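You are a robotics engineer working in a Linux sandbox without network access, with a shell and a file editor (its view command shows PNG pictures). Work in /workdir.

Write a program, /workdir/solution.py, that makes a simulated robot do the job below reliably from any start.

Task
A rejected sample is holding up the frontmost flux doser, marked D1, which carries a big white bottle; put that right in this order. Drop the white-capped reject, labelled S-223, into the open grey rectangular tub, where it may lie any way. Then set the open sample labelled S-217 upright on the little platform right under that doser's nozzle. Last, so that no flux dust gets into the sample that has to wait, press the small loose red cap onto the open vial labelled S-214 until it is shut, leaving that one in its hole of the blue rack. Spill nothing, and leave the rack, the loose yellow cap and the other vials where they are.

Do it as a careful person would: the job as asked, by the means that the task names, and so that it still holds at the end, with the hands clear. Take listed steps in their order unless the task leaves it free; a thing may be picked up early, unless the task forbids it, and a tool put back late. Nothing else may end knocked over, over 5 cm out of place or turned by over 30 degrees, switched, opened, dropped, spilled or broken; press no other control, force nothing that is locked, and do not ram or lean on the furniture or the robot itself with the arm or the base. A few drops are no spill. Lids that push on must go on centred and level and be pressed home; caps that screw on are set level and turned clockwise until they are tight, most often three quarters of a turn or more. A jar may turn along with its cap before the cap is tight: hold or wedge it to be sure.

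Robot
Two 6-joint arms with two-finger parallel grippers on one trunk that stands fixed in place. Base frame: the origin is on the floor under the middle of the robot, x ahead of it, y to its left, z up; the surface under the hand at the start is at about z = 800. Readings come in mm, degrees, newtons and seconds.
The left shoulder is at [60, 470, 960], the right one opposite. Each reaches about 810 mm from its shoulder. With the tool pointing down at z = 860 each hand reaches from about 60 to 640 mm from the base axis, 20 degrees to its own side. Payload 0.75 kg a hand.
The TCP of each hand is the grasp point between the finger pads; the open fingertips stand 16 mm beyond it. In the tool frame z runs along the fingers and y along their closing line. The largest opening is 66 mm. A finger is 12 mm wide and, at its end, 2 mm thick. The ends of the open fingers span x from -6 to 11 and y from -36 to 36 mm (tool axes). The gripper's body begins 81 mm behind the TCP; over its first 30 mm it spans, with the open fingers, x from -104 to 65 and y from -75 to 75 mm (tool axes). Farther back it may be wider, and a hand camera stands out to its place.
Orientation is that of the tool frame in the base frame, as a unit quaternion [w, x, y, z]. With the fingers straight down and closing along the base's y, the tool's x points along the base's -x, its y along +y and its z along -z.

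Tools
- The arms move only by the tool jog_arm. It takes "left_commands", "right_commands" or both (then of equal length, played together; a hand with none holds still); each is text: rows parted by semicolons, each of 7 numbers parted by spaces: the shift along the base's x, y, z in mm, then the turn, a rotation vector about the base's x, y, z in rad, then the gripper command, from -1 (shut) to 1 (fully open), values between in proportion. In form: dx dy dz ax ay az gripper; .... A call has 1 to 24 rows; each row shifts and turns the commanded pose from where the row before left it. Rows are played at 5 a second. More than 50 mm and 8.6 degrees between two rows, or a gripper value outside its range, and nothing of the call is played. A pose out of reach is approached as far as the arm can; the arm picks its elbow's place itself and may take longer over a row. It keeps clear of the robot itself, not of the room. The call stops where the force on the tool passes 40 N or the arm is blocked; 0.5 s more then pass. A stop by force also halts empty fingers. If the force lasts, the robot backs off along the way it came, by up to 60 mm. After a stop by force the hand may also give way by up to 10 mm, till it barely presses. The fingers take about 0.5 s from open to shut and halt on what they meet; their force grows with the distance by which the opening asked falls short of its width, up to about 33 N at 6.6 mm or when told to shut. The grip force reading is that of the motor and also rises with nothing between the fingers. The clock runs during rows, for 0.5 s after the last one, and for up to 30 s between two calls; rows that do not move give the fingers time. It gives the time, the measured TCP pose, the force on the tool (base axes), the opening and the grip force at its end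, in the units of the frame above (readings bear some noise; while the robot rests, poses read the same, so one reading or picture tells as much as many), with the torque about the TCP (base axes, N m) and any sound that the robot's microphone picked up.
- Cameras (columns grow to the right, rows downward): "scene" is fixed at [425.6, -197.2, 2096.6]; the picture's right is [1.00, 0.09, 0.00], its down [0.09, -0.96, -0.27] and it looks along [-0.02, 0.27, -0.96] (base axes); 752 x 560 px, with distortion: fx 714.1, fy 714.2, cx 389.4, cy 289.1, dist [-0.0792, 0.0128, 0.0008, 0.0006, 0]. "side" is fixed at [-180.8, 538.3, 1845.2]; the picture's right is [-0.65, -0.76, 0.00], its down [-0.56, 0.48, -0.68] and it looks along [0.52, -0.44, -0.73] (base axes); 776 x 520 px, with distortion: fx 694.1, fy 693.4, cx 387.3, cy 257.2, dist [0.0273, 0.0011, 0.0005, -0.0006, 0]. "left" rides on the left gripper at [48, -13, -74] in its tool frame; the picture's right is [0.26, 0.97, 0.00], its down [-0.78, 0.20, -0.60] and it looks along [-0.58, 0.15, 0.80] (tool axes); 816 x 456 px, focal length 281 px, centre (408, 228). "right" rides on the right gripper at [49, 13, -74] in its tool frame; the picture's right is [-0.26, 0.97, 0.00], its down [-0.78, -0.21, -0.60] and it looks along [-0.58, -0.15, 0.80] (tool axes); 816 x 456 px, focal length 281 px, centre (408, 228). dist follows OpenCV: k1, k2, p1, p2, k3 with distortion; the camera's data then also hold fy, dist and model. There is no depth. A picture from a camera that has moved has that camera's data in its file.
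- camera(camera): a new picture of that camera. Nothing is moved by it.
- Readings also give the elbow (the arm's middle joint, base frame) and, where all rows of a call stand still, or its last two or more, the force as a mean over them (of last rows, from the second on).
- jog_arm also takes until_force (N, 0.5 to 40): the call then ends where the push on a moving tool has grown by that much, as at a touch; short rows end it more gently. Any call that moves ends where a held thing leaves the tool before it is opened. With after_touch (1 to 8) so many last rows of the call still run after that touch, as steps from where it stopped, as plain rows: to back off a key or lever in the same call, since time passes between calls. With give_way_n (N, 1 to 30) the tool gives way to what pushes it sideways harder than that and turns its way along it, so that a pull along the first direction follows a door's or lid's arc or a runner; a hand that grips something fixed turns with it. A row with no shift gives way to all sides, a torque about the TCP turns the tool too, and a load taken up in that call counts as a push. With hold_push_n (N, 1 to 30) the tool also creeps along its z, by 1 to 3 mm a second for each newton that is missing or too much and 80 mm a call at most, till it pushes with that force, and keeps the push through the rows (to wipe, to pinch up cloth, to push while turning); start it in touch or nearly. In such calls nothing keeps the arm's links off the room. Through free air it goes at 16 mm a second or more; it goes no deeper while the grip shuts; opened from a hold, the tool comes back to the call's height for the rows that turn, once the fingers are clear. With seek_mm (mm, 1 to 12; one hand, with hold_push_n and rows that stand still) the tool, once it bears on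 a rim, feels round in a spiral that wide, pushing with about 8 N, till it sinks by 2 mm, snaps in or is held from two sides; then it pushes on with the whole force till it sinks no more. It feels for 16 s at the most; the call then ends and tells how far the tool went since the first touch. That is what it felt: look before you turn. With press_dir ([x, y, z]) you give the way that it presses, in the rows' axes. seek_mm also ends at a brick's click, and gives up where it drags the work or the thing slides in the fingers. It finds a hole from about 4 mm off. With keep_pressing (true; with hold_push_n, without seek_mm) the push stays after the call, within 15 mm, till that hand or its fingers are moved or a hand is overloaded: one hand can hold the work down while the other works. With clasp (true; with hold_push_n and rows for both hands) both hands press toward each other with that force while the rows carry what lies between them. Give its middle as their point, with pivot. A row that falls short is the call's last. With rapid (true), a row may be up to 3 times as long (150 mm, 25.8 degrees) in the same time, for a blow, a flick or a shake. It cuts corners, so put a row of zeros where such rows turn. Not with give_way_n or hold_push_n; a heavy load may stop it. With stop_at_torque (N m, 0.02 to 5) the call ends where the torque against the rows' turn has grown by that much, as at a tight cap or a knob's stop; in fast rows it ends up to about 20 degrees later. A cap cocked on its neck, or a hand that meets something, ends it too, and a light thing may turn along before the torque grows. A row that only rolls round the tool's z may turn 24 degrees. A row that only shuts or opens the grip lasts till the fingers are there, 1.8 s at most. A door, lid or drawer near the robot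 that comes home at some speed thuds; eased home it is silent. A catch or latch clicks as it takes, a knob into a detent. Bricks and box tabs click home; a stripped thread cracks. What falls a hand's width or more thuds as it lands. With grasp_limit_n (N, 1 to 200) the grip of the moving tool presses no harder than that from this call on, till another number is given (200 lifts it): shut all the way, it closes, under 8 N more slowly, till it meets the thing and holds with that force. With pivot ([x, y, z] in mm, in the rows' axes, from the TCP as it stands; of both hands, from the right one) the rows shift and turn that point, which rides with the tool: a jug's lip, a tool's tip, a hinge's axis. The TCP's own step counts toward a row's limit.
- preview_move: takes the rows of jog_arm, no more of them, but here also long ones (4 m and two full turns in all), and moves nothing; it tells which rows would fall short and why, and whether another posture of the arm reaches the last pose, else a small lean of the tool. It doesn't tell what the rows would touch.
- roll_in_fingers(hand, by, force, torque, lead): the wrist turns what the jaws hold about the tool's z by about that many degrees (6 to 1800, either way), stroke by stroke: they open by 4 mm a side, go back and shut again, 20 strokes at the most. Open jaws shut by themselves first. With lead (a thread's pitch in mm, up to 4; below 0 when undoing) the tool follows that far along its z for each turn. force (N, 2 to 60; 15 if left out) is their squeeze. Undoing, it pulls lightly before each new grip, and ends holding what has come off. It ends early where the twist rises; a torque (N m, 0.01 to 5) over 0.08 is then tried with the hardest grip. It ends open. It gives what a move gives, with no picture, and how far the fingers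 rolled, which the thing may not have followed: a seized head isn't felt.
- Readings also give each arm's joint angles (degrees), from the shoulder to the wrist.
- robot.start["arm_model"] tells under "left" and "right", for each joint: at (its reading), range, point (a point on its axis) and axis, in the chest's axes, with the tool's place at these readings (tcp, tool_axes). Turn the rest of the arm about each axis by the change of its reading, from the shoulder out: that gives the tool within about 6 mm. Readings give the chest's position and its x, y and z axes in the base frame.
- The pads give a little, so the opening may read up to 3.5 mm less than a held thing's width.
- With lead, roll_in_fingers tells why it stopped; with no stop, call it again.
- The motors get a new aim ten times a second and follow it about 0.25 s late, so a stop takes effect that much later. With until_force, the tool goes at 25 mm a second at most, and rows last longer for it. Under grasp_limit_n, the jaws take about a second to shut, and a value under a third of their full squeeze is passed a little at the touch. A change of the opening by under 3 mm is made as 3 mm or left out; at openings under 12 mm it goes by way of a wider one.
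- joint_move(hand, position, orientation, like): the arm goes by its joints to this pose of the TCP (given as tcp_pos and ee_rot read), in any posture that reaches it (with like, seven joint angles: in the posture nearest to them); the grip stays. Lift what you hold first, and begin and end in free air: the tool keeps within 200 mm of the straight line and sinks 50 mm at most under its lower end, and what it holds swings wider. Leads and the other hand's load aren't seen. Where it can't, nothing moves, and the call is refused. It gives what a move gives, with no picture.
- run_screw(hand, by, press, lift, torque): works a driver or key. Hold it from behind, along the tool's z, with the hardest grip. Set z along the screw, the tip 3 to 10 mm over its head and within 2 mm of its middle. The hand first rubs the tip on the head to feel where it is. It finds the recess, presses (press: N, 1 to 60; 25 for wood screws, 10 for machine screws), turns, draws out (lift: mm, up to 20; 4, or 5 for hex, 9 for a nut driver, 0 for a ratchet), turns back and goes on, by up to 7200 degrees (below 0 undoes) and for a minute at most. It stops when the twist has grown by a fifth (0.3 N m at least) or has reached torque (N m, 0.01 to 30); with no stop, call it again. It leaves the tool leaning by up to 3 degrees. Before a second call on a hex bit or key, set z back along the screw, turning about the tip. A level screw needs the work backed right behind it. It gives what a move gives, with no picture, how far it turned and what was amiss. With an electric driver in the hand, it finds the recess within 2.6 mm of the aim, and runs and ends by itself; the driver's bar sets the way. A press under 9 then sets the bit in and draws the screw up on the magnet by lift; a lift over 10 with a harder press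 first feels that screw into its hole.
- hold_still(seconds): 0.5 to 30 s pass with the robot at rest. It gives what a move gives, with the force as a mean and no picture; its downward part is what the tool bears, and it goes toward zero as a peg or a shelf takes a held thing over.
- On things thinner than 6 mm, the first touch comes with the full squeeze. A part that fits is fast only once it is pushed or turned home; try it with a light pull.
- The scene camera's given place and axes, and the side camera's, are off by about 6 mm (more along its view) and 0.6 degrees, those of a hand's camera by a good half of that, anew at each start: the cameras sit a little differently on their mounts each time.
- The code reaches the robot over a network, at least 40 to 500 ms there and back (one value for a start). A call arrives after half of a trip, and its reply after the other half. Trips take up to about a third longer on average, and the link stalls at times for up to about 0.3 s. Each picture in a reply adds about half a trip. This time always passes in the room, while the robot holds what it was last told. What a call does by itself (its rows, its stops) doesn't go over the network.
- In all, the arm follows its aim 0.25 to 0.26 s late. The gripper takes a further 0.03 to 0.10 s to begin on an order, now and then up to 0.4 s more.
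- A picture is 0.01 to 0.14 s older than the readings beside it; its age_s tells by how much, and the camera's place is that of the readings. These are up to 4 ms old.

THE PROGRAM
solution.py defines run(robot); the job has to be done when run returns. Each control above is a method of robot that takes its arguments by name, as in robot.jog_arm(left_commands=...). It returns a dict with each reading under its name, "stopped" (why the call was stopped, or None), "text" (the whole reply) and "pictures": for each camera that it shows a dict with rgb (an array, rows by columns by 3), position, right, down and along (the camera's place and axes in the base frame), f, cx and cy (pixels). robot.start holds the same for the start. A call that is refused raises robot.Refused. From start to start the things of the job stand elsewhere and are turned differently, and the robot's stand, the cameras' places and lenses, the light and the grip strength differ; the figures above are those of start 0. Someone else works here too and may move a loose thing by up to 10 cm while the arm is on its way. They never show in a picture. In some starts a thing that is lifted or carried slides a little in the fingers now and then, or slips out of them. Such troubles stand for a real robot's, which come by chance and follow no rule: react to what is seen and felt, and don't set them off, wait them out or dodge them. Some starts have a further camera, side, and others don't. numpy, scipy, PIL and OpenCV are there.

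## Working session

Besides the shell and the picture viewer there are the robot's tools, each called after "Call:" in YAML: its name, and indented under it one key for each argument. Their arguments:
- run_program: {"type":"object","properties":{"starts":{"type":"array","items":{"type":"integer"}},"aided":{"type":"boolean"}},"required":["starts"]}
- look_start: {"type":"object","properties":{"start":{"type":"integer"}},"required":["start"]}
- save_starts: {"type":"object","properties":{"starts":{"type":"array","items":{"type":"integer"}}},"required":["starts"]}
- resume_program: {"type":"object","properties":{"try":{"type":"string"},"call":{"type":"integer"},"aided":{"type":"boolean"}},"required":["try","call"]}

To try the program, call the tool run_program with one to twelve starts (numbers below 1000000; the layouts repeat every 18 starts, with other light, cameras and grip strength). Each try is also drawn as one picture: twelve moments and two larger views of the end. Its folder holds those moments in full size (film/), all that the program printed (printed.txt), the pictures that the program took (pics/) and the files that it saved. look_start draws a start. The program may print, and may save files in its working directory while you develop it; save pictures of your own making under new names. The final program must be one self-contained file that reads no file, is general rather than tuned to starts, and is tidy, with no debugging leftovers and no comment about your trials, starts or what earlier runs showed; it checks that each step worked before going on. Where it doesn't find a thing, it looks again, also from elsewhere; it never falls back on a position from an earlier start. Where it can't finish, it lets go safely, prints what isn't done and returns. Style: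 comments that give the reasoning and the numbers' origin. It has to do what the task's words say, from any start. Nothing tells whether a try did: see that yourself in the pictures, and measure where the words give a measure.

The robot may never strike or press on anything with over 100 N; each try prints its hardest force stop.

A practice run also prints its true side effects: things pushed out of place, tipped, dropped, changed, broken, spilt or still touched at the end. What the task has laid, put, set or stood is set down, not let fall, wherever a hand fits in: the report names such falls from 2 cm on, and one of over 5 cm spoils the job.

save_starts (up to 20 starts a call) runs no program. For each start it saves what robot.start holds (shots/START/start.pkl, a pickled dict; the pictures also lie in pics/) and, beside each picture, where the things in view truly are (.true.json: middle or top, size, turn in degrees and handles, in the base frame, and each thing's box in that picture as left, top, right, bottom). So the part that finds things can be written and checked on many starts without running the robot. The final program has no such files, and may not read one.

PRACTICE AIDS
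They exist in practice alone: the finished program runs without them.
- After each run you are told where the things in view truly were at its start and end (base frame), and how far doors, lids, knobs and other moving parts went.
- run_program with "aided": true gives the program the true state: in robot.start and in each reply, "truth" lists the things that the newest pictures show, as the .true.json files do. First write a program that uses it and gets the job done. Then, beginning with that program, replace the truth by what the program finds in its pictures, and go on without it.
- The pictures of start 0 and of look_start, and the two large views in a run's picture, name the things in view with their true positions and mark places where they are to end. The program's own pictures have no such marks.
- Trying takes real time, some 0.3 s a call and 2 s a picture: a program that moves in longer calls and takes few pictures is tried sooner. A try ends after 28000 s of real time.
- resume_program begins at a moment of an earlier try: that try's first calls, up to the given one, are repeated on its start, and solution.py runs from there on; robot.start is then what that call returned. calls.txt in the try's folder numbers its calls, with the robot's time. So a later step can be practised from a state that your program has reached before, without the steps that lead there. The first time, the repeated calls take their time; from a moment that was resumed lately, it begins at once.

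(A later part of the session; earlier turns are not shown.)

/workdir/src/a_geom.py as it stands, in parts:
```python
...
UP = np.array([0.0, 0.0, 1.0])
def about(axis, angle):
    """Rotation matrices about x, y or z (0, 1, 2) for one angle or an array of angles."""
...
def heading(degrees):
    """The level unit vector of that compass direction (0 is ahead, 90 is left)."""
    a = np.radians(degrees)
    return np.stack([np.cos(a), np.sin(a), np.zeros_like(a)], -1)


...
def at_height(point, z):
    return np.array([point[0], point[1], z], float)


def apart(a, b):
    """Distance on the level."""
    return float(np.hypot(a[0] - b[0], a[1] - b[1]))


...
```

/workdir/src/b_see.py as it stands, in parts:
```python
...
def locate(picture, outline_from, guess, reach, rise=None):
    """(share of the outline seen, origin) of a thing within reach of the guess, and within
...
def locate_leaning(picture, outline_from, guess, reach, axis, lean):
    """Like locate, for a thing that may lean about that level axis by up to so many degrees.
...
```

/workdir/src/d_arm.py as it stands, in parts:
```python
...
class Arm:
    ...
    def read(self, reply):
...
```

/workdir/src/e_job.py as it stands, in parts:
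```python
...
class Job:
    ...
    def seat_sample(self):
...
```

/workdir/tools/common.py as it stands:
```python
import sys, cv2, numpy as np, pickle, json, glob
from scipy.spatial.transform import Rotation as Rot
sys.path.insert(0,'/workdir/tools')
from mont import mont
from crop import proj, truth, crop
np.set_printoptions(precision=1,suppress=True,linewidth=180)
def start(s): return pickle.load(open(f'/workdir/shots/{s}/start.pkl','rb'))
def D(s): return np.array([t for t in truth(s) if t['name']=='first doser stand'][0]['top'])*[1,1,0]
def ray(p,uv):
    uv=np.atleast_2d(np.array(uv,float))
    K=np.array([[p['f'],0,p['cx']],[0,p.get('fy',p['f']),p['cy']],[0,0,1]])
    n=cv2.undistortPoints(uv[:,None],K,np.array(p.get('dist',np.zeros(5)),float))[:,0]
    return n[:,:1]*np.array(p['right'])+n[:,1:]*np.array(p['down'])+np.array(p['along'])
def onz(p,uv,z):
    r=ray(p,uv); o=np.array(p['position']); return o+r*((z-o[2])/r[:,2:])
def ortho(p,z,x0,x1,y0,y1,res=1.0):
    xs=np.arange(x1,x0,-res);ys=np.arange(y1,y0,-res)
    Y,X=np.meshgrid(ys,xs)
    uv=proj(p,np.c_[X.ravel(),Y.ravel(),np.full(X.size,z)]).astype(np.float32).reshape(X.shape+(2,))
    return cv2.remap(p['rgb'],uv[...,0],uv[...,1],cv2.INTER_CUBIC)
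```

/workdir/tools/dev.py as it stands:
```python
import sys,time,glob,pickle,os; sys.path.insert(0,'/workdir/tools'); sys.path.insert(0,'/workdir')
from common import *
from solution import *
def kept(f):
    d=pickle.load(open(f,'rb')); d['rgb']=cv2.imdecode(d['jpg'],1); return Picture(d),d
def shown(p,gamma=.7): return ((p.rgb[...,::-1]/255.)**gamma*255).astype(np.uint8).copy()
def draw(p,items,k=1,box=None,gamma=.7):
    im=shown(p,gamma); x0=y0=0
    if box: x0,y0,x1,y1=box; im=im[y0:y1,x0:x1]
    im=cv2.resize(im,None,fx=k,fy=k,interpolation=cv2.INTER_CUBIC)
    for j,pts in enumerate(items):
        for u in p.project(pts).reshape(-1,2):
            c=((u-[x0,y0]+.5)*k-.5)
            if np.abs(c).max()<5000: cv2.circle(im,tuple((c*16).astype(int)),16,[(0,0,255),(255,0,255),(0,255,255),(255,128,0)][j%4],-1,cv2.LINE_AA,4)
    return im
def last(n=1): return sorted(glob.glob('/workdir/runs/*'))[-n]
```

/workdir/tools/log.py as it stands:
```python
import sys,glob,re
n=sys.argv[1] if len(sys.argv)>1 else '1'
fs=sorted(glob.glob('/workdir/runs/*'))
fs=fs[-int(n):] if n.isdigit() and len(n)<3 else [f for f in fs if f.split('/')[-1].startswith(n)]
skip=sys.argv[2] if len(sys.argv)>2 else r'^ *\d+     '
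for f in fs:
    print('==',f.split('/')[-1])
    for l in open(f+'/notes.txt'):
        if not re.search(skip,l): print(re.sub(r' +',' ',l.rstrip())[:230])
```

```bash
cd /workdir && cat > tools/sh.sh <<'E'
python3 /workdir/tools/log.py "$1" "${2:-turn|fix|fing|trim|picture|follow|  press}" | sed "s/'vial cap', //g; s/'sample vial', //g; s/'rejected sample vial', //g; s/'reject tub', //g; s/\.0,/,/g; s/\.0\]/]/g" | cut -c1-${3:-150}
E
chmod +x tools/sh.sh; tools/sh.sh 018_start74 'turn|fix|fing|trim' | sed -n '/side plan/,/seated/p'; tools/sh.sh 018_start78 'turn|fix|fing|trim' | sed -n '/side plan/,/seated/p'; for r in 73 75 76 77 80 82; do tools/sh.sh 018_start$r | grep '==\|AGAIN\|stopped\|moved\|aside'; done
```

```text
 59 side plan 21.58 [423.2 261.2 848. 90. 25. ]
 67 follow left [423.2 207.3 930.9 90. 50. ] err [ 2.7 0.1 -4.5] F [-2.6 2.6 2.4] gap 55.90
 67 picture 9 take_sample
 67 sight S-217 0.99 [-0.6 4.8 -0.2]
 71 follow left [423.2 261.2 903. 90. 25. ] err [4.4 5.3 1.6] F [ 2.2 -1.8 3.1] gap 55.90
 71 picture 10 take_sample
 71 sight S-217 0.98 [-3.4 0.1 0.1]
 75 follow left [423.2 261.2 848. 90. 25. ] err [-0.2 1. 0.2] F [-12.8 13.4 6.2] gap 55.90
 75 picture 11 take_sample
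 75 gauge 0.87 top [-2.3 -0.4 2.3] foot [-2.1 -0.5 1.8] lean 0.48 foot z 801.09
 81 follow left [423.2 261.2 878. 90. 25. ] err [-0.3 0.8 -7.7] F [ 9.7 -8.7 -8.8] gap 30.00
 81 doser plan 54.72 [ 752.6 462.4 1043. 24.3 25. ]
 87 follow left [ 689.7 434. 1064.2 24.3 25.3] err [-2.8 -0.1 -1.5] F [-20.3 3.7 -2.6] gap 29.20
 87 picture 12 seat_sample
 87 sight D1 0.83 [-9.7 0.8 3.2]
 87 gauge 0.84 top [-0.3 -0. -1.5] foot [-0.4 -0.3 -1.2] lean -0.25 foot z 1012.20
 91 follow left [ 712.5 444.3 1064.2 24.3 25.3] err [-0.1 0.4 -1.5] F [-21.2 2.6 -3.3] gap 29.20
 91 picture 13 seat_sample
 91 sight D1 0.68 [ 0.1 1.1 -0.1]
 91 gauge 0.79 top [-0.4 0.6 -1.6] foot [-0.6 0.1 -1.3] lean -0.34 foot z 1015.69
 96 follow left [ 753.5 462.8 1064.2 24.3 25.3] err [-0.5 2.9 -1.1] F [-26.5 4.1 -5.4] gap 29.20
 96 picture 14 seat_sample
 96 sight D1 0.46 [ 1.5 0.8 -0.9]
 96 gauge 0.86 top [-0.1 0.5 -1.4] foot [-0.2 0.1 -1.2] lean -0.14 foot z 1016.47
106 ([750, 467, 1049], 13)
110 follow left [ 753.5 462.8 1039.2 24.3 25.3] err [ 1. 1.6 14. ] F [19.8 -4.5 14.8] gap 28.90
110 picture 15 seat_sample
110 sight D1 0.70 [ 0.8 0.9 -0.2]
110 gauge 0.95 top [-2.2 0.2 3.3] foot [ 2.6 0.6 -11.1] lean 14.04 foot z 1007.37
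110 ([752, 468, 1037], 12)
116 !! heard: thud
119 follow left [ 703.3 440.2 1047.2 24.3 25.3] err [-2.8 -4.1 10.6] F [22.2 -3.7 -0.9] gap 50.00
119 picture 16 seat_sample
119 sight D1 0.88 [-2.6 -1.9 1.1]
119 seated 0.26 [ 6.8 -5.6 1050.9]
 55 side plan 68.00 [303.4 180.1 848. 5. 25. ]
 62 follow left [249.7 175.4 930.9 5. 50. ] err [-0.8 -0.4 1.8] F [-0.1 11.9 0. ] gap 56.10
 62 picture 9 take_sample
 62 sight S-217 0.95 [-0.8 2. -4. ]
 66 follow left [303.4 180.1 903. 5. 25. ] err [-1.2 -3.6 1.1] F [ 0.2 -1.5 5. ] gap 56.10
 66 picture 10 take_sample
 66 sight S-217 0.85 [-0.7 0. -2. ]
 68 follow left [303.4 180.1 848. 5. 25. ] err [-0.3 -0.2 1.3] F [-3.7 8.6 6.3] gap 56.10
 68 picture 11 take_sample
 68 gauge 0.72 top [ 2.4 -0.6 -1.3] foot [ 2.3 -0.6 -1. ] lean -0.24 foot z 798.38
 74 follow left [303.4 180.1 878. 5. 25. ] err [ 0.1 -1.8 -1. ] F [ 1.8 -11.8 -10.6] gap 29.70
 74 doser plan 54.72 [ 688.9 318.1 1043. 25.1 25. ]
 78 follow left [ 625.2 288.2 1065.3 25.1 24.3] err [ 1.4 2.8 -1.7] F [-16.4 9.9 -2.7] gap 29.70
 78 picture 12 seat_sample
 78 sight D1 0.86 [-9.7 -0.2 0.7]
 78 gauge 0.77 top [ 2.3 -0.7 -1.7] foot [ 2.5 0.5 -2.1] lean 0.43 foot z 1012.17
 81 follow left [ 647.9 298.9 1065.3 25.1 24.3] err [ 1.1 1.4 -1.4] F [-17.7 11.8 -3. ] gap 29.70
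 81 picture 13 seat_sample
 81 sight D1 0.80 [ 0.2 0.1 -0.6]
 81 gauge 0.83 top [ 3. -0.8 -1.9] foot [ 3. -1. -1.8] lean -0.08 foot z 1013.18
 86 follow left [ 688.6 318. 1065.3 25.1 24.3] err [ 0.8 -1.8 0.6] F [-20.8 8.5 -3.2] gap 29.00
 86 picture 14 seat_sample
 86 sight D1 0.62 [1.2 0.9 0.2]
 86 gauge 0.84 top [ 2.8 -0.6 -2.5] foot [ 2.8 0. -2.5] lean 0.03 foot z 1014.86
102 ([700, 315, 1046], 1)
105 follow left [ 688.6 318. 1040.3 25.1 24.3] err [ 0.5 1.1 16.1] F [11.5 -5.3 15. ] gap 28.70
105 picture 15 seat_sample
105 sight D1 0.68 [ 0.9 0.2 -0.7]
105 gauge 0.90 top [ 2. -0.7 -2.3] foot [ 3.2 -0.6 -5.1] lean 2.87 foot z 1006.97
105 ([701, 318, 1038], 1)
109 !! heard: thud
112 follow left [ 638.8 294.6 1048.3 25.1 24.3] err [-2.3 0.1 1.6] F [ 20.7 -10.3 -1.5] gap 49.80
112 picture 16 seat_sample
112 sight D1 0.85 [-1.9 -1.2 0.3]
112 seated 0.41 [ 42.4 5.9 1068.4]
== 018_start73
 52 truth moved rejected sample vial [370, 199, 939] [372, 193, 820] 86
 60 aside -0.94 [452.1 297.3 848. -10. 45. ] to [375.2 346.4 848. -85. 45. ]
 80 truth moved rejected sample vial [372, 193, 820] [365, 191, 820] 86
 80 truth moved reject tub [363, 189, 856] [356, 186, 856] 0
== 018_start75
 56 truth moved rejected sample vial [348, -73, 931] [349, -61, 835] 0
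110 stopped stopped in row 7 (left hand): the force on the tool passed its limit at 40 N (the readings are from after the stop); the commanded pose is
== 018_start76
 50 truth moved rejected sample vial [446, -86, 931] [446, -72, 835] 0
== 018_start77
 47 truth moved rejected sample vial [385, 111, 924] [377, 113, 835] 0
== 018_start80
 48 truth moved rejected sample vial [266, 57, 931] [260, 63, 835] 0
== 018_start82
 48 truth moved rejected sample vial [411, 68, 932] [404, 71, 835] 0
```

```bash
cd /workdir && tools/sh.sh 018_start74 'turn|fix|fing' | sed -n '/picture 14/,/picture 15/p'; tools/sh.sh 018_start78 'turn|fix|fing' | sed -n '/picture 14/,/picture 15/p';  tools/sh.sh 018_start75 'turn|fix|fing|picture' 230 | sed -n '/side plan/,/seated/p' | tail -22; tools/sh.sh 018_start73 'turn|fix|fing|picture' | sed -n '/side plan/,/side plan/p'; for r in 73 74 75 76 77 78 80 82; do tools/sh.sh 018_start$r | grep 'low\|the tub\|rack\|settled\|down\|cap lies\|cap gauge' | cut -c5-; done
```

```text
 96 picture 14 seat_sample
 96 sight D1 0.46 [ 1.5 0.8 -0.9]
 96 gauge 0.86 top [-0.1 0.5 -1.4] foot [-0.2 0.1 -1.2] lean -0.14 foot z 1016.47
102 trim 3 err [-1. 0.8 -0.7]
106 trim 3 err [-0.4 -0.1 0.8]
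106 ([750, 467, 1049], 13)
110 follow left [ 753.5 462.8 1039.2 24.3 25.3] err [ 1. 1.6 14. ] F [19.8 -4.5 14.8] gap 28.90
110 picture 15 seat_sample
 86 picture 14 seat_sample
 86 sight D1 0.62 [1.2 0.9 0.2]
 86 gauge 0.84 top [ 2.8 -0.6 -2.5] foot [ 2.8 0. -2.5] lean 0.03 foot z 1014.86
 91 trim 3 err [ 0.4 -1.6 -0.2]
 94 trim 3 err [ 0.8 -0.9 -0.1]
 98 trim 3 err [-0.9 1.6 -0.4]
102 trim 3 err [-0.3 -1. -0.3]
102 ([700, 315, 1046], 1)
105 follow left [ 688.6 318. 1040.3 25.1 24.3] err [ 0.5 1.1 16.1] F [11.5 -5.3 15. ] gap 28.70
105 picture 15 seat_sample
 82 gauge 0.78 top [-1. 1.1 0.1] foot [-1.1 1.2 0.2] lean -0.19 foot z 800.90
 88 follow left [394.2 75.7 878. -20. 25. ] err [ 1.6 -1.7 1.8] F [ 6.3 -10.1 -10.7] gap 30.00
 88 doser plan 31.57 [ 700.5 222.4 1043. 19.9 25. ]
 93 follow left [ 635.3 198.8 1064.2 19.9 24.7] err [ 0.1 0.4 -3.7] F [-21.5 17.2 -5.7] gap 28.60
 93 sight D1 0.74 [-5.9 -4. -4.4]
 93 gauge 0.75 top [ 3.1 -1.1 -6.4] foot [ 2. -1.5 -4.1] lean -2.32 foot z 1016.63
 97 follow left [ 658.8 207.3 1064.2 19.9 24.7] err [ 0.8 -1.5 -1.6] F [-23.6 15.9 -5.3] gap 28.60
 97 sight D1 0.74 [ 1.1 -0.2 -0.2]
 97 gauge 0.85 top [ 0.8 0.1 -3.9] foot [ 0. 0.2 -2.3] lean -1.70 foot z 1015.51
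101 follow left [ 701.1 222.6 1064.2 19.9 24.7] err [-0. -0.7 -1.6] F [-29. 19.1 -6.9] gap 28.60
101 sight D1 0.66 [ 1.5 0.2 -0.3]
101 gauge 0.85 top [ 0.4 0.4 -3.5] foot [-0.4 0.3 -1.9] lean -1.67 foot z 1015.80
108 trim 3 err [-0.5 0.3 -1.4]
108 ([701, 218, 1047], 1)
110 stopped stopped in row 7 (left hand): the force on the tool passed its limit at 40 N (the readings are from after the stop); the commanded pose is now the measured one ['stops so far: 1, the hardest at 40 N', 'stopped in row 7
110 follow left [ 701.1 222.6 1039.2 19.9 24.7] err [-0.2 2.2 17.7] F [-26.3 17.7 -7.6] gap 28.60
110 sight D1 0.62 [ 0.4 0.6 -0.3]
110 gauge 0.87 top [-0. -0.1 -4.2] foot [-0.7 0.4 -2.8] lean -1.46 foot z 1010.84
110 ([701, 220, 1041], 2)
118 follow left [ 649.4 203.9 1047.2 19.9 24.7] err [-0.3 -0.5 -9.2] F [ 17.9 -11.8 -1. ] gap 49.70
118 sight D1 0.93 [-2.4 -0.2 0.1]
118 seated 0.88 [ 3.2 2.4 1057.6]
 60 side plan -10.54 [451. 301.2 848. -75. 25. ]
 60 aside -0.94 [452.1 297.3 848. -10. 45. ] to [375.2 346.4 848. -85. 45. ]
 69 follow left [395.1 307.4 930.9 -10. 50. ] err [-2.6 -0.2 -2.3] F [ 0.3 -1.8 6.2] gap 56.00
 69 sight S-217 0.61 [-2.2 -6.6 -1.5]
 73 follow left [452.1 297.3 903. -10. 45. ] err [-2.2 1.2 -3.3] F [-10.3 4.8 4.7] gap 56.00
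 73 sight S-217 0.72 [-2. -0.7 0.3]
 76 follow left [452.1 297.3 848. -10. 45. ] err [-0.5 4. -2. ] F [2.9 0.8 5.7] gap 56.00
 80 truth moved rejected sample vial [372, 193, 820] [365, 191, 820] 86
 80 truth moved reject tub [363, 189, 856] [356, 186, 856] 0
 80 trim 3 err [-0.8 -0.1 -0.3]
 80 gauge 1.00 top [-35.1 14.3 12.2] foot [-39.5 14. 16.2] lean -5.54 foot z 816.92
 87 follow left [452.1 297.3 878. -10. 45. ] err [-0.4 0.6 1. ] F [-1.1 -0.8 -7.2] gap 28.90
 93 follow left [375.2 346.4 873. -85. 45. ] err [ 1.2 5.9 -2. ] F [-11.9 -2. 1.7] gap 28.70
 96 follow left [375.2 346.4 842. -85. 45. ] err [4.7 5.1 4.8] F [ 2.5 4.2 17.8] gap 28.60
103 follow left [375.2 346.4 903. -85. 45. ] err [ 1.5 4.9 -0.2] F [ -1.9 -0.6 -10.1] gap 55.60
110 follow left [ 230. 520. 1150. 0. 90.] err [-1.4 1.9 4.1] F [ -7.3 -1.1 -11. ] gap 55.60
110 survey: missing [] tub [342.1 190.8 912. ] 130.00 sample [384.3 354.3 862. ] cap [335.2 37. 807.8] waiting [544.2 -67.2 866. ]
110 side plan 37.79 [382.3 357.7 848. -60. 25. ]
sight the tub 0.75 [ 6.8 1.5 -3. ]
low 0.39 [-3.4 -8.5 1.3] ([370, 199, 939], 15) ([363, 189, 856], 0)
rack plan 40.91 [542.5 -69.2 877.4 44.2 65. ]
sight the rack 0.96 [15.4 1.2 0.1]
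rack plan 41.05 [542.2 -69.5 877.3 44.2 63.6]
cap gauge 0.80 [ 2.1 -0. -0.2] [-0.7 0.7 0. ] ([561, -73, 894], 1)
settled ([562, -73, 872], 0) ([562, -72, 835], 0)
down ([562, -70, 869], 1) ([562, -71, 835], 3)
cap lies 0.98 [-1.3 -0.2 1.1] ([561, -72, 866], 0)
cap lies 0.90 [-0.7 -1. 0.1] ([562, -73, 865], 0)
sight the tub 0.69 [ 7.6 -5.5 1. ]
low 0.52 [-2.4 5.4 2.6] ([426, 347, 930], 15) ([424, 351, 856], 0)
rack plan 60.37 [460.6 -29.5 877.4 44.3 65. ]
sight the rack 0.87 [ 5.9 11.5 -1.7]
rack plan 58.83 [460.3 -29.8 877.3 44.3 63.4]
cap gauge 0.87 [ 2.6 -0.2 1.3] [ 0.1 -0.2 -0. ] ([468, -24, 893], 0)
settled ([468, -24, 875], 0) ([470, -22, 835], 0)
down ([469, -22, 869], 9) ([471, -21, 835], 2)
cap lies 0.96 [ 0.9 1. -0.3] ([470, -21, 866], 0)
cap lies 1.00 [ 1.2 1.6 -1.4] ([471, -20, 865], 0)
sight the tub 0.87 [1.7 3.5 0.4]
low 0.56 [ 2.1 -1.6 1.9] ([348, -73, 931], 14) ([350, -71, 856], 0)
rack plan 40.68 [ 540.2 -269. 877.4 44.9 65. ]
sight the rack 0.94 [ 3.1 -4.2 -1.7]
rack plan 40.75 [ 540. -269.2 877.4 44.9 64.3]
cap gauge 0.80 [ 0.1 -0.2 5.1] [ 1. -1.1 0. ] ([547, -272, 892], 1)
settled ([546, -272, 873], 1) ([546, -272, 835], 0)
down ([546, -273, 867], 0) ([546, -272, 835], 0)
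cap lies 0.92 [-0.8 -0.8 1.3] ([546, -272, 866], 0)
cap lies 0.85 [-0. -0.3 0.1] ([547, -272, 865], 0)
sight the tub 0.62 [ 4.1 2.7 -0.4]
low 0.51 [-1.9 -0.7 -0.5] ([446, -86, 931], 13) ([444, -81, 856], 0)
rack plan 46.77 [ 468.1 -232.4 877.4 45.1 65. ]
sight the rack 0.99 [4.2 6.1 1.8]
rack plan 46.81 [ 468. -232.5 877.4 45.1 64.6]
cap gauge 0.85 [-0.3 -0.9 2.7] [ 0. -0. -0.] ([473, -223, 895], 0)
settled ([472, -223, 875], 0) ([473, -222, 835], 0)
down ([472, -223, 866], 0) ([472, -222, 835], 0)
cap lies 0.92 [-1.7 0.2 0.7] ([472, -222, 866], 0)
cap lies 0.88 [-0.8 0.6 -0.8] ([473, -222, 865], 0)
sight the tub 0.57 [ 8. -1.6 -0.7]
low 0.43 [9.2 6.5 8.3] ([385, 111, 924], 16) ([391, 117, 856], 0)
rack plan 60.06 [ 407.9 -184.1 877.4 45.2 65. ]
sight the rack 0.96 [ 2.1 12.6 0.5]
rack plan 56.24 [ 407.5 -184.5 877.3 45.2 62.9]
cap gauge 0.83 [1.8 0.3 0.5] [-0.3 0.3 0. ] ([412, -171, 896], 1)
settled ([412, -173, 874], 1) ([413, -172, 835], 0)
down ([414, -172, 870], 1) ([414, -171, 835], 1)
cap lies 0.92 [ 2.3 -0.1 -0.5] ([414, -172, 866], 0)
cap lies 0.94 [ 2.4 0.7 -1.6] ([415, -172, 865], 0)
sight the tub 0.71 [ 7. -5.2 -0.4]
low 0.55 [ 2.7 1.8 -1.6] ([410, 62, 940], 13) ([413, 68, 856], 0)
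rack plan 60.37 [ 414.9 -175.8 877.4 45.1 65. ]
sight the rack 0.94 [11. 7.3 1.8]
rack plan 60.34 [ 414.7 -176. 877.4 45.1 64. ]
cap gauge 0.81 [ 0.7 -1.3 3.4] [ 0.7 -0.7 0. ] ([428, -174, 893], 0)
settled ([429, -173, 874], 0) ([430, -172, 835], 0)
down ([430, -172, 868], 2) ([430, -172, 835], 0)
cap lies 0.90 [-0.4 0. 0.6] ([430, -172, 866], 0)
cap lies 0.85 [-0.1 -0.3 -1.2] ([430, -172, 865], 0)
sight the tub 0.64 [ 4.1 5.9 -0.8]
low 0.46 [1.1 4.6 4. ] ([266, 57, 931], 14) ([267, 64, 856], 0)
rack plan 49.41 [ 483.2 -177.7 877.4 45. 65. ]
sight the rack 0.89 [-13.7 5.4 -2. ]
rack plan 49.61 [ 482.9 -178. 877.3 45. 63.3]
cap gauge 0.92 [ 1. -0.2 0.8] [-0.6 0.6 0. ] ([468, -175, 892], 1)
settled ([470, -173, 874], 1) ([471, -172, 835], 0)
down ([471, -172, 869], 2) ([472, -172, 835], 1)
cap lies 0.94 [-0.4 0.6 0.5] ([471, -172, 866], 0)
cap lies 0.92 [-0.1 1.5 -0.6] ([471, -171, 865], 0)
sight the tub 0.75 [ 4.1 1.5 -2. ]
low 0.44 [-2.7 2.4 0.7] ([411, 68, 932], 13) ([406, 71, 856], 0)
rack plan 60.37 [ 469.7 -128.7 877.4 44.6 65. ]
sight the rack 0.91 [7.8 7.1 3. ]
rack plan 60.37 [ 469.7 -128.6 877.4 44.6 65.3]
cap gauge 0.91 [0.9 0.3 0.6] [-0.9 0.9 -0. ] ([477, -124, 893], 1)
settled ([480, -122, 875], 1) ([480, -122, 835], 0)
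down ([481, -123, 870], 1) ([481, -122, 835], 2)
cap lies 0.98 [-0.1 0.4 -0. ] ([480, -122, 866], 0)
cap lies 0.92 [ 0.7 0.9 -1.3] ([480, -121, 865], 0)
```

```bash
cd /workdir && cat > tools/calseat.py <<'E'
exec(open('/workdir/tools/dev.py').read())
np.set_printoptions(precision=1)
import re
runs=[r for pat in sys.argv[1:] for r in sorted(glob.glob('runs/'+pat+'*'))]
for r in runs:
    s=int(r.split('start')[1]); C=D(s%18)
    rows=[]
    for f in sorted(glob.glob(r+'/k*seat_sample.pkl')):
        p,d=kept(f)
        if d['gap']>40 or not d['truth']: continue
        az=d['pose'][3]; F=about(2,np.radians(az))
        t=min([t for t in d['truth'] if t['name']=='sample vial'],key=lambda t:np.linalg.norm(t['centre']-d['tcp']))
        if t['tilt']>3: continue
        rt=np.array(t['centre'])+UP*31
        guess_r=d['tcp']+heading(az)*3+UP*14
        guess_c=at_height(guess_r-rt+C,0)+UP*(guess_r[2]-rt[2])
        sc,c=locate(p,doser_outline,guess_c,7)
        sr,rm,turn=locate_leaning(p,rim_outline,guess_r,8,d['axes'][:,1],5)
        rows.append('%3.0f c%.2f r%.2f err %s cupvsarm %s rimvsarm %s'%(apart(c,p.pos),sc,sr,((rm-c)-(rt-C))@F,(c-guess_c)@F,(rm-guess_r)@F))
    print(r); print('\n'.join(rows))
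E
python3 tools/calseat.py 016 018
```

```text
runs/016_start60
148 c0.85 r0.79 err [6.2 2.1 0. ] cupvsarm [-5.7 -1.7 -0.5] rimvsarm [ 0.5  0.5 -0.4]
128 c0.75 r0.85 err [ 3.   0.9 -0.3] cupvsarm [-4.1 -1.3 -0.5] rimvsarm [-1.1 -0.4 -0.8]
 85 c0.40 r0.89 err [ 1.   1.  -0.3] cupvsarm [-2.4 -1.2 -0.5] rimvsarm [-1.4 -0.3 -0.8]
 81 c0.66 r0.89 err [1.7 0.5 0.4] cupvsarm [-3.1 -1.2 -1.4] rimvsarm [-1.4 -0.7 -1. ]
runs/016_start61
153 c0.88 r0.77 err [4.8 0.2 0. ] cupvsarm [-5.8 -0.3 -0.7] rimvsarm [-1.  -0.  -0.7]
135 c0.68 r0.83 err [3.9 1.6 0.2] cupvsarm [-4.2 -1.2 -0.4] rimvsarm [-0.3  0.3 -0.2]
 91 c0.45 r0.88 err [ 2.   1.5 -0.2] cupvsarm [-2.4 -1.  -0.4] rimvsarm [-0.4  0.5 -0.6]
 89 c0.68 r0.84 err [1.2 0.3 0.8] cupvsarm [-2.1  0.1 -1.5] rimvsarm [-0.9  0.4 -0.7]
runs/016_start62
154 c0.61 r0.79 err [6.6 0.4 0.6] cupvsarm [-4.1 -0.8  4.9] rimvsarm [ 2.5 -0.4  5.5]
142 c0.66 r0.78 err [ 2.6  1.1 -0.4] cupvsarm [-3.3 -1.1  4.7] rimvsarm [-0.7  0.   4.4]
 99 c0.66 r0.88 err [ 1.2 -0.3 -0.8] cupvsarm [-2.1  0.5  5.1] rimvsarm [-0.9  0.2  4.3]
 96 c0.64 r0.89 err [ 1.2 -0.3  0.3] cupvsarm [-2.1  0.3  3.8] rimvsarm [-0.8  0.   4.1]
runs/018_start73
157 c0.90 r0.86 err [ 5.6  1.4 -0.4] cupvsarm [-3.9 -1.9  1.1] rimvsarm [ 1.7 -0.5  0.7]
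138 c0.74 r0.84 err [ 3.2  0.6 -0.4] cupvsarm [-1.7 -0.7  1.8] rimvsarm [ 1.5 -0.2  1.3]
 93 c0.53 r0.82 err [ 1.3 -0.2  0.1] cupvsarm [-0.4 -0.2  1.1] rimvsarm [ 0.9 -0.4  1.2]
 92 c0.71 r0.90 err [1.4 0.2 0.8] cupvsarm [-0.2 -0.3  0.1] rimvsarm [ 1.2 -0.   0.8]
runs/018_start74
157 c0.83 r0.82 err [6.  1.3 0.1] cupvsarm [-7.2 -1.4  0.4] rimvsarm [-1.2 -0.1  0.5]
139 c0.70 r0.79 err [ 4.3  0.4 -0.1] cupvsarm [-5.5  0.   0.8] rimvsarm [-1.3  0.5  0.8]
 94 c0.46 r0.87 err [3.2 0.7 0.5] cupvsarm [-4.4 -0.2 -0.1] rimvsarm [-1.3  0.5  0.4]
runs/018_start75
146 c0.76 r0.85 err [ 3.3  1.3 -0.4] cupvsarm [-6.8 -1.1  1.2] rimvsarm [-3.4  0.3  0.8]
102 c0.65 r0.85 err [ 2.3  0.5 -0.3] cupvsarm [-5.5 -0.1  1.2] rimvsarm [-3.2  0.4  0.9]
100 c0.56 r0.86 err [1.6 0.5 0.9] cupvsarm [-4.6 -0.2  0.9] rimvsarm [-2.9  0.3  1.8]
runs/018_start76
158 c0.86 r0.75 err [ 4.2  1.2 -0.1] cupvsarm [-6.3 -1.4 -2.3] rimvsarm [-2.1 -0.1 -2.4]
143 c0.81 r0.83 err [4.4 0.9 0.2] cupvsarm [-5.3 -0.7 -2.4] rimvsarm [-0.9  0.2 -2.1]
101 c0.70 r0.88 err [ 2.4  0.8 -0.3] cupvsarm [-3.6 -0.6 -1.8] rimvsarm [-1.1  0.2 -2.1]
 97 c0.57 r0.87 err [ 1.3 -0.   0.5] cupvsarm [-2.9  0.1 -2.3] rimvsarm [-1.6  0.1 -1.8]
runs/018_start77
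152 c0.80 r0.61 err [8.8 2.9 1.4] cupvsarm [-4.1 -1.5 -1.5] rimvsarm [ 4.7  1.5 -0.1]
136 c0.81 r0.86 err [ 3.2  0.1 -0.4] cupvsarm [-5.3 -0.3 -1.1] rimvsarm [-2.1 -0.2 -1.6]
 94 c0.51 r0.86 err [ 1.2  0.2 -0.6] cupvsarm [-2.6 -0.5 -1.1] rimvsarm [-1.4 -0.3 -1.7]
 92 c0.70 r0.86 err [ 0.9 -0.1  0.4] cupvsarm [-2.5 -0.2 -2. ] rimvsarm [-1.6 -0.3 -1.6]
runs/018_start78
158 c0.85 r0.78 err [ 4.2  0.  -0.8] cupvsarm [-5.3 -0.6 -1.9] rimvsarm [-1.1 -0.5 -2.7]
142 c0.80 r0.81 err [ 3.   0.1 -0.8] cupvsarm [-4.7 -0.8 -2.5] rimvsarm [-1.6 -0.8 -3.3]
101 c0.62 r0.83 err [ 2.3  0.6 -0.1] cupvsarm [-4.3 -1.  -2.7] rimvsarm [-2.  -0.4 -2.9]
 98 c0.67 r0.91 err [ 2.  0. -0.] cupvsarm [-4.1 -0.7 -2.2] rimvsarm [-2.1 -0.6 -2.2]
runs/018_start80
150 c0.67 r0.82 err [3.3 0.  0.1] cupvsarm [-3.7 -0.3  0.6] rimvsarm [-0.4 -0.3  0.7]
136 c0.74 r0.84 err [ 2.1 -0.  -0.2] cupvsarm [-2.9  0.1  0.5] rimvsarm [-0.8  0.1  0.4]
 93 c0.57 r0.88 err [1.3 0.2 0.1] cupvsarm [-0.9 -0.5  0.6] rimvsarm [ 0.5 -0.4  0.8]
 90 c0.65 r0.83 err [ 3.7 -0.2  1.4] cupvsarm [-1.1 -0.3  0.3] rimvsarm [ 2.6 -0.6  1.7]
runs/018_start82
161 c0.75 r0.73 err [ 4.8 -0.1 -0.5] cupvsarm [-5.9  0.1  1.3] rimvsarm [-1.1  0.1  0.8]
142 c0.72 r0.91 err [3.9 1.4 0.3] cupvsarm [-5.2 -0.9  0.5] rimvsarm [-1.3  0.4  0.8]
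 99 c0.66 r0.90 err [2.3 0.4 0.7] cupvsarm [-2.8 -0.2  0.3] rimvsarm [-0.5  0.2  1. ]
 95 c0.63 r0.90 err [ 2.2 -0.1  1. ] cupvsarm [-2.9  0.3 -0.1] rimvsarm [-0.7  0.2  0.9]
```

```bash
cd /workdir; ls; wc -l src/*; cat src/a_geom.py src/b_see.py
```

```text
old
pics
runs
shots
solution.py
src
start0
tools
view
   56 src/a_geom.py
  266 src/b_see.py
  235 src/c_find.py
  462 src/d_arm.py
  419 src/e_job.py
   33 src/z_debug.py
 1471 total
import numpy as np
import cv2
from scipy.sparse.csgraph import dijkstra
from scipy.spatial.transform import Rotation

# ---------------------------------------------------------------------------
# Sizes of the things, in mm. Heights are above the floor.
# ---------------------------------------------------------------------------
BENCH_Z = 800.0
VIAL_R, VIAL_H = 15.5, 62.0
CAP_R, CAP_H, CAP_LID = 18.3, 7.8, 2.6  # lid: how far a shut cap's top lies over the vial's rim
TUB_L, TUB_W, TUB_H = 85.0, 70.0, 112.0
RACK_L, RACK_W, RACK_H, RACK_PITCH, RACK_FLOOR = 174.0, 86.0, 43.0, 42.0, 4.0
SEAT_Z, CUP_TOP, NOZZLE_TIP = 995.0, 1010.0, 1083.6  # a vial stands in a cup on the doser's platform

UP = np.array([0.0, 0.0, 1.0])


def about(axis, angle):
    """Rotation matrices about x, y or z (0, 1, 2) for one angle or an array of angles."""
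    angle = np.asarray(angle, float)
    i, j = (axis + 1) % 3, (axis + 2) % 3
    m = np.zeros(angle.shape + (3, 3))
    m[..., axis, axis] = 1
    m[..., i, i] = m[..., j, j] = np.cos(angle)
    m[..., j, i] = np.sin(angle)
    m[..., i, j] = -np.sin(angle)
    return m


def heading(degrees):
    """The level unit vector of that compass direction (0 is ahead, 90 is left)."""
    a = np.radians(degrees)
    return np.stack([np.cos(a), np.sin(a), np.zeros_like(a)], -1)


def bearing(vector):
    return float(np.degrees(np.arctan2(vector[1], vector[0])))


def at_height(point, z):
    return np.array([point[0], point[1], z], float)


def apart(a, b):
    """Distance on the level."""
    return float(np.hypot(a[0] - b[0], a[1] - b[1]))


def grid(*axes):
    return np.stack(np.meshgrid(*axes, indexing="ij"), -1).reshape(-1, len(axes)).astype(float)


def span(half, step):
    n = int(half / step)
    return np.arange(-n, n + 1) * float(step)


# ---------------------------------------------------------------------------
# Pictures, and outlines that are fitted to them
# ---------------------------------------------------------------------------
class Picture:
    def __init__(self, data):
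        self.rgb = np.asarray(data["rgb"])
        self.pos = np.array(data["position"], float)
        u, _, v = np.linalg.svd(np.c_[data["right"], data["down"], data["along"]])
        self.axes = u @ v
        self.focal = np.array([data["f"], data.get("fy", data["f"])], float)
        self.centre = np.array([data["cx"], data["cy"]], float)
        self.dist = np.array(data.get("dist", np.zeros(5)), float)
        soft = cv2.GaussianBlur(self.rgb.astype(np.float32), (0, 0), 0.7)
        r, g, b = np.moveaxis(soft, 2, 0)
        # Logarithms and ratios do not change with the exposure. The added
        # constants keep the grain of nearly black parts from looking like edges.
        self.layers = {
            "grey": np.log(soft.mean(2) + 25),
            "red": (r - np.maximum(g, b)) / (r + 30),
            "green": (g - np.maximum(r, b)) / (g + 30),
            "blue": (b - np.maximum(r, g)) / (b + 30),
            "yellow": (np.minimum(r, g) - b) / (np.maximum(r, g) + 30),
        }

    def project(self, points):
        c = (np.asarray(points) - self.pos) @ self.axes
        xy = c[..., :2] / np.maximum(c[..., 2:], 1.0)
        if self.dist.any():
            k1, k2, p1, p2, k3 = self.dist
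            x, y = np.clip(xy[..., 0], -1.2, 1.2), np.clip(xy[..., 1], -1.2, 1.2)
            rr = x * x + y * y
            k = 1 + rr * (k1 + rr * (k2 + rr * k3))
            xy = np.stack([x * k + 2 * p1 * x * y + p2 * (rr + 2 * x * x),
                           y * k + 2 * p2 * x * y + p1 * (rr + 2 * y * y)], -1)
        return xy * self.focal + self.centre

    def rays(self, pixels):
        xy = (np.asarray(pixels, float).reshape(-1, 1, 2) - self.centre) / self.focal
        xy = cv2.undistortPoints(xy, np.eye(3), self.dist)[:, 0]
        return np.c_[xy, np.ones(len(xy))] @ self.axes.T

    def on_plane(self, pixels, z):
        rays = self.rays(pixels)
        return self.pos + rays * ((z - self.pos[2]) / np.minimum(rays[:, 2:], -1e-3))

    def mm_per_pixel(self, point):
        return float(np.linalg.norm(point - self.pos) / self.focal[0])

    def sample(self, layer, pixels):
        """Values of a layer at these pixels; NaN outside the picture."""
        flat = np.asarray(pixels, np.float32).reshape(-1, 2)
        n = len(flat)
        flat = np.pad(flat, ((0, -n % 1024), (0, 0))).reshape(-1, 1024, 2)  # remap limits a side's length
        out = cv2.remap(self.layers[layer], flat, None, cv2.INTER_LINEAR, borderValue=np.nan)
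        return out.ravel()[:n].reshape(np.shape(pixels)[:-1])

    def blobs(self, layer, least, z):
        """(middle, diameter) of each patch of a colour, taken to lie level at height z."""
        mask = (self.layers[layer] > least).astype(np.uint8)
        found = []
        for contour in cv2.findContours(mask, cv2.RETR_EXTERNAL, cv2.CHAIN_APPROX_NONE)[0]:
            if len(contour) < 10:
                continue
            hull = self.on_plane(cv2.convexHull(contour), z)
            m = cv2.moments(hull[:, :2].astype(np.float32))
            if m["m00"] > 20:
                middle = np.array([m["m10"] / m["m00"], m["m01"] / m["m00"], z])
                found.append((middle, 2 * np.sqrt(m["m00"] / np.pi) + self.mm_per_pixel(middle)))
        return found

    def true_turn(self, bench_yaw):
        """The turn that takes the camera's axes as read to its true ones, or None.

        Nearly all straight edges of the machine run along the bench's three axes, so
        the plane through the camera and such an edge contains one of those axes.
        """
        grey = np.sqrt(cv2.cvtColor(self.rgb, cv2.COLOR_RGB2GRAY) / 255.0)
        lines = cv2.createLineSegmentDetector().detect((grey * 255).astype(np.uint8))[0]
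        if lines is None:
            return None
        lines = lines[:, 0]
        length = np.linalg.norm(lines[:, 2:] - lines[:, :2], axis=1)
        lines, length = lines[length > 18], length[length > 18]
        if len(lines) < 20:
            return None
        bench = about(2, np.radians(bench_yaw))
        normals = np.cross(self.rays(lines[:, :2]), self.rays(lines[:, 2:])) @ bench
        normals /= np.linalg.norm(normals, axis=1, keepdims=True)
        noise = np.hypot(0.45 / length, 0.002)  # half a pixel over the edge's length
        steps = np.radians(span(7.5, 1.25))
        turns = Rotation.from_rotvec(grid(steps, steps, steps)).as_matrix()
        misfit = np.abs(turns @ normals.T).min(1)
        votes = np.exp(-0.5 * (misfit / np.hypot(noise, 0.012)) ** 2) @ np.minimum(length, 80)
        turn = turns[votes.argmax()]
        for slack in (0.012, 0.008, 0.004, 0.002, 0, 0):
            n = normals @ turn.T
            axis = np.abs(n).argmin(1)
            error, slope = n[np.arange(len(n)), axis], np.cross(n, np.eye(3)[axis])
            sigma = np.hypot(noise, slack)
            weighted = slope.T / (sigma * (1 + (error / sigma / 1.5) ** 2)) ** 2
            information = weighted @ slope + np.eye(3) * 400
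            turn = Rotation.from_rotvec(-np.linalg.solve(information, weighted @ error)).as_matrix() @ turn
        if np.sqrt(np.diag(np.linalg.inv(information))).max() > np.radians(0.6):
            return None
        return bench @ turn @ bench.T


# Kinds of edge: brighter inside than outside, a thin bright line, or a step either way.
STEP, RIDGE, EITHER = 0, 1, 2


class Outline:
    """Points on a thing's edges, from its origin, each with the direction out of the thing."""

    def __init__(self, layer="grey", full=0.25):
        self.layer, self.full = layer, full  # full: the contrast of a clear edge
        self.points, self.along, self.out = np.zeros((3, 0, 3))
        self.kind, self.turn = np.zeros(0, int), np.eye(3)

    def add(self, points, along, out, kind):
        self.points = np.r_[self.points, points]
        self.along = np.r_[self.along, np.broadcast_to(along, points.shape)]
        self.out = np.r_[self.out, np.broadcast_to(out, points.shape)]
        self.kind = np.r_[self.kind, np.full(len(points), kind)]
        return self

    def line(self, a, b, out, n, kind=STEP):
        a, b = np.array(a, float), np.array(b, float)
        points = a + (b - a) * (np.arange(n)[:, None] + 0.5) / n
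        return self.add(points, (b - a) / np.linalg.norm(b - a), out, kind)

    def arc(self, radius, z, n, kind=STEP, middle=0.0, half=180.0, out=None):
        angles = middle + half * ((np.arange(n) + 0.5) * 2 / n - 1)
        radial = heading(angles)
        return self.add(radial * radius + UP * z, heading(angles + 90), radial if out is None else out, kind)

    def flanks(self, radius, z0, z1, n, eye, kind=STEP):
        """Both sides of an upright cylinder as seen from eye (given from the origin)."""
        half = np.degrees(np.arccos(min(radius / max(np.hypot(eye[0], eye[1]), 1e-6), 1)))
        for out in heading(bearing(eye) + np.array([-half, half])):
            self.line(out * radius + UP * z0, out * radius + UP * z1, out, n, kind)
        return self

    def drum(self, radius, z0, z1, n, eye):
        """The silhouette of an upright cylinder as seen from above."""
        level = max(np.hypot(eye[0], eye[1]), radius)
        half = np.degrees(np.arccos(radius / level))
        self.arc(radius, z1, round(n * (1 - half / 180)), STEP, bearing(eye) + 180, 180 - half)
        return self.arc(radius, z0, round(n * half / 180), STEP, bearing(eye), half)

    def band(self, r0, r1, z0, z1, n, eye):
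        """Both edges of a ring of that section: at each point, the two corners that stand out."""
        angles = np.arange(n) * 360 / n
        radial = heading(angles)
        middle = radial * (r0 + r1) / 2 + UP * (z0 + z1) / 2
        view = middle - eye
        outward, upward = -view[:, 2:], (view * radial).sum(1, keepdims=True)
        corner = radial * np.sign(outward) * (r1 - r0) / 2 + UP * np.sign(upward) * (z1 - z0) / 2
        out = (radial * outward + UP * upward) / np.hypot(outward, upward)
        for side in (-1, 1):
            self.add(middle + side * corner, heading(angles + 90), side * out, STEP)
        return self

    def turned(self, turn):
        self.points, self.along, self.out = (v @ turn.T for v in (self.points, self.along, self.out))
        self.turn = turn @ self.turn
        return self

    def pixels(self, picture, place):
        """The points in the picture, and the unit normals there that point outward."""
        points = self.points + place
        uv = picture.project(points)
        tangent = picture.project(points + self.along * 0.2) - uv
        normal = tangent[:, ::-1] * [1, -1]
        normal /= np.linalg.norm(normal, axis=1, keepdims=True) + 1e-12
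        outward = ((picture.project(points + self.out * 0.2) - uv) * normal).sum(1, keepdims=True)
        return uv, np.where(outward < 0, -normal, normal)

    def response(self, picture, uv, normal, width):
        """Edge contrast at the pixels uv (..., points, 2), sampled width pixels to each side."""
        inner = picture.sample(self.layer, uv - normal * width)
        outer = picture.sample(self.layer, uv + normal * width)
        value = np.where(self.kind == EITHER, np.abs(inner - outer), inner - outer)
        if (self.kind == RIDGE).any():
            ridge = 2 * picture.sample(self.layer, uv) - inner - outer - np.abs(inner - outer) / 2
            value = np.where(self.kind == RIDGE, ridge, value)
        return np.nan_to_num(value) / self.full

    def scores(self, picture, places, width=1.8):
        """For each place, the share of the outline that the picture shows there."""
        normal = self.pixels(picture, places.mean(0))[1]
        parts = []
        for chunk in np.array_split(places, len(places) // 4000 + 1):
            uv = picture.project(chunk[:, None] + self.points)
            parts.append(np.clip(self.response(picture, uv, normal, width), -0.5, 1).mean(1))
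        return np.concatenate(parts)

    def refine(self, picture, place, free=np.eye(3), spins=(), reach=(4, 3, 2, 1.5), width=1.5):
        """Shift the outline along the free directions, and turn it about the spins, onto the
        nearest edges. Returns the share of its points that then lie on an edge, and its place."""
        place, spins = np.array(place, float), np.radians(np.reshape(spins, (-1, 3)))
        for pixels in reach:
            uv, normal = self.pixels(picture, place)
            offsets = span(pixels, 0.25)
            value = self.response(picture, uv + offsets[:, None, None] * normal, normal, width)
            best = (value * (1 - 0.3 * (offsets[:, None] / pixels) ** 2)).argmax(0)
            near = np.abs(offsets[:, None] - offsets[best]) <= 0.75
            best = np.where(near, value, -np.inf).argmax(0)
            error, strength = offsets[best], np.clip(value[best, np.arange(len(best))], 0, 1)
            moves = [*free, *(np.cross(spin, self.points) for spin in spins)]  # of 1 mm or 1 degree
            slope = np.stack([((picture.project(self.points + place + d) - uv) * normal).sum(1) for d in moves], 1)
            step = np.zeros(len(moves))
            for scale in (pixels, pixels / 2, 0.8, 0.6):
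                weighted = slope.T * strength / (1 + ((error - slope @ step) / scale) ** 2) ** 2
                step = np.linalg.solve(weighted @ slope + np.eye(len(moves)) * 0.02, weighted @ error)
            place += step[:len(free)] @ free
            self.turned(Rotation.from_rotvec(step[len(free):] @ spins).as_matrix())
        return float(np.mean(strength * (np.abs(error - slope @ step) < 1.2))), place


def peaks(places, scores, spacing, count):
    """The best places that lie at least spacing apart, as (score, place)."""
    found, scores = [], scores.copy()
    for _ in range(count):
        k = scores.argmax()
        found.append((float(scores[k]), places[k]))
        scores[np.linalg.norm(places[:, :2] - places[k, :2], axis=1) < spacing] = -1
    return found


def locate(picture, outline_from, guess, reach, rise=None):
    """(share of the outline seen, origin) of a thing within reach of the guess, and within
    rise of its height. outline_from(eye) gives its outline as seen from there."""
    outline = outline_from(picture.pos - guess)
    view = guess + outline.points.mean(0) - picture.pos
    distance = np.linalg.norm(view)
    across = heading(bearing(view) + 90)
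    frame = np.array([view / distance, across, np.cross(view / distance, across)])
    step = max(2 * distance / picture.focal[0], reach / 40)
    shifts = grid(span(reach, min(0.02 * distance, reach)), span(reach, step), span(reach, step)) @ frame
    places = guess + shifts[np.abs(shifts[:, 2]) <= (rise or reach)]
    fits = []
    for _, place in peaks(places, outline.scores(picture, places), 0.02 * distance, 4):
        for _ in range(2):
            share, place = outline_from(picture.pos - place).refine(picture, place)
        fits.append((share, place))
    return max(fits, key=lambda fit: fit[0])


def locate_leaning(picture, outline_from, guess, reach, axis, lean):
    """Like locate, for a thing that may lean about that level axis by up to so many degrees.
    Also returns the turn that takes it from upright to how it is."""
    def leaning(turn):
        return lambda eye: outline_from(turn.T @ eye).turned(turn)

    fits = []
    for turn in Rotation.from_rotvec(np.radians(span(lean, 5))[:, None] * axis).as_matrix():
        share, place = locate(picture, leaning(turn), guess, reach)
        for _ in range(2):
            outline = leaning(turn)(picture.pos - place)
            share, place = outline.refine(picture, place, spins=axis)
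            turn = outline.turn
        fits.append((share, place, turn))
    return max(fits, key=lambda fit: fit[0])
```

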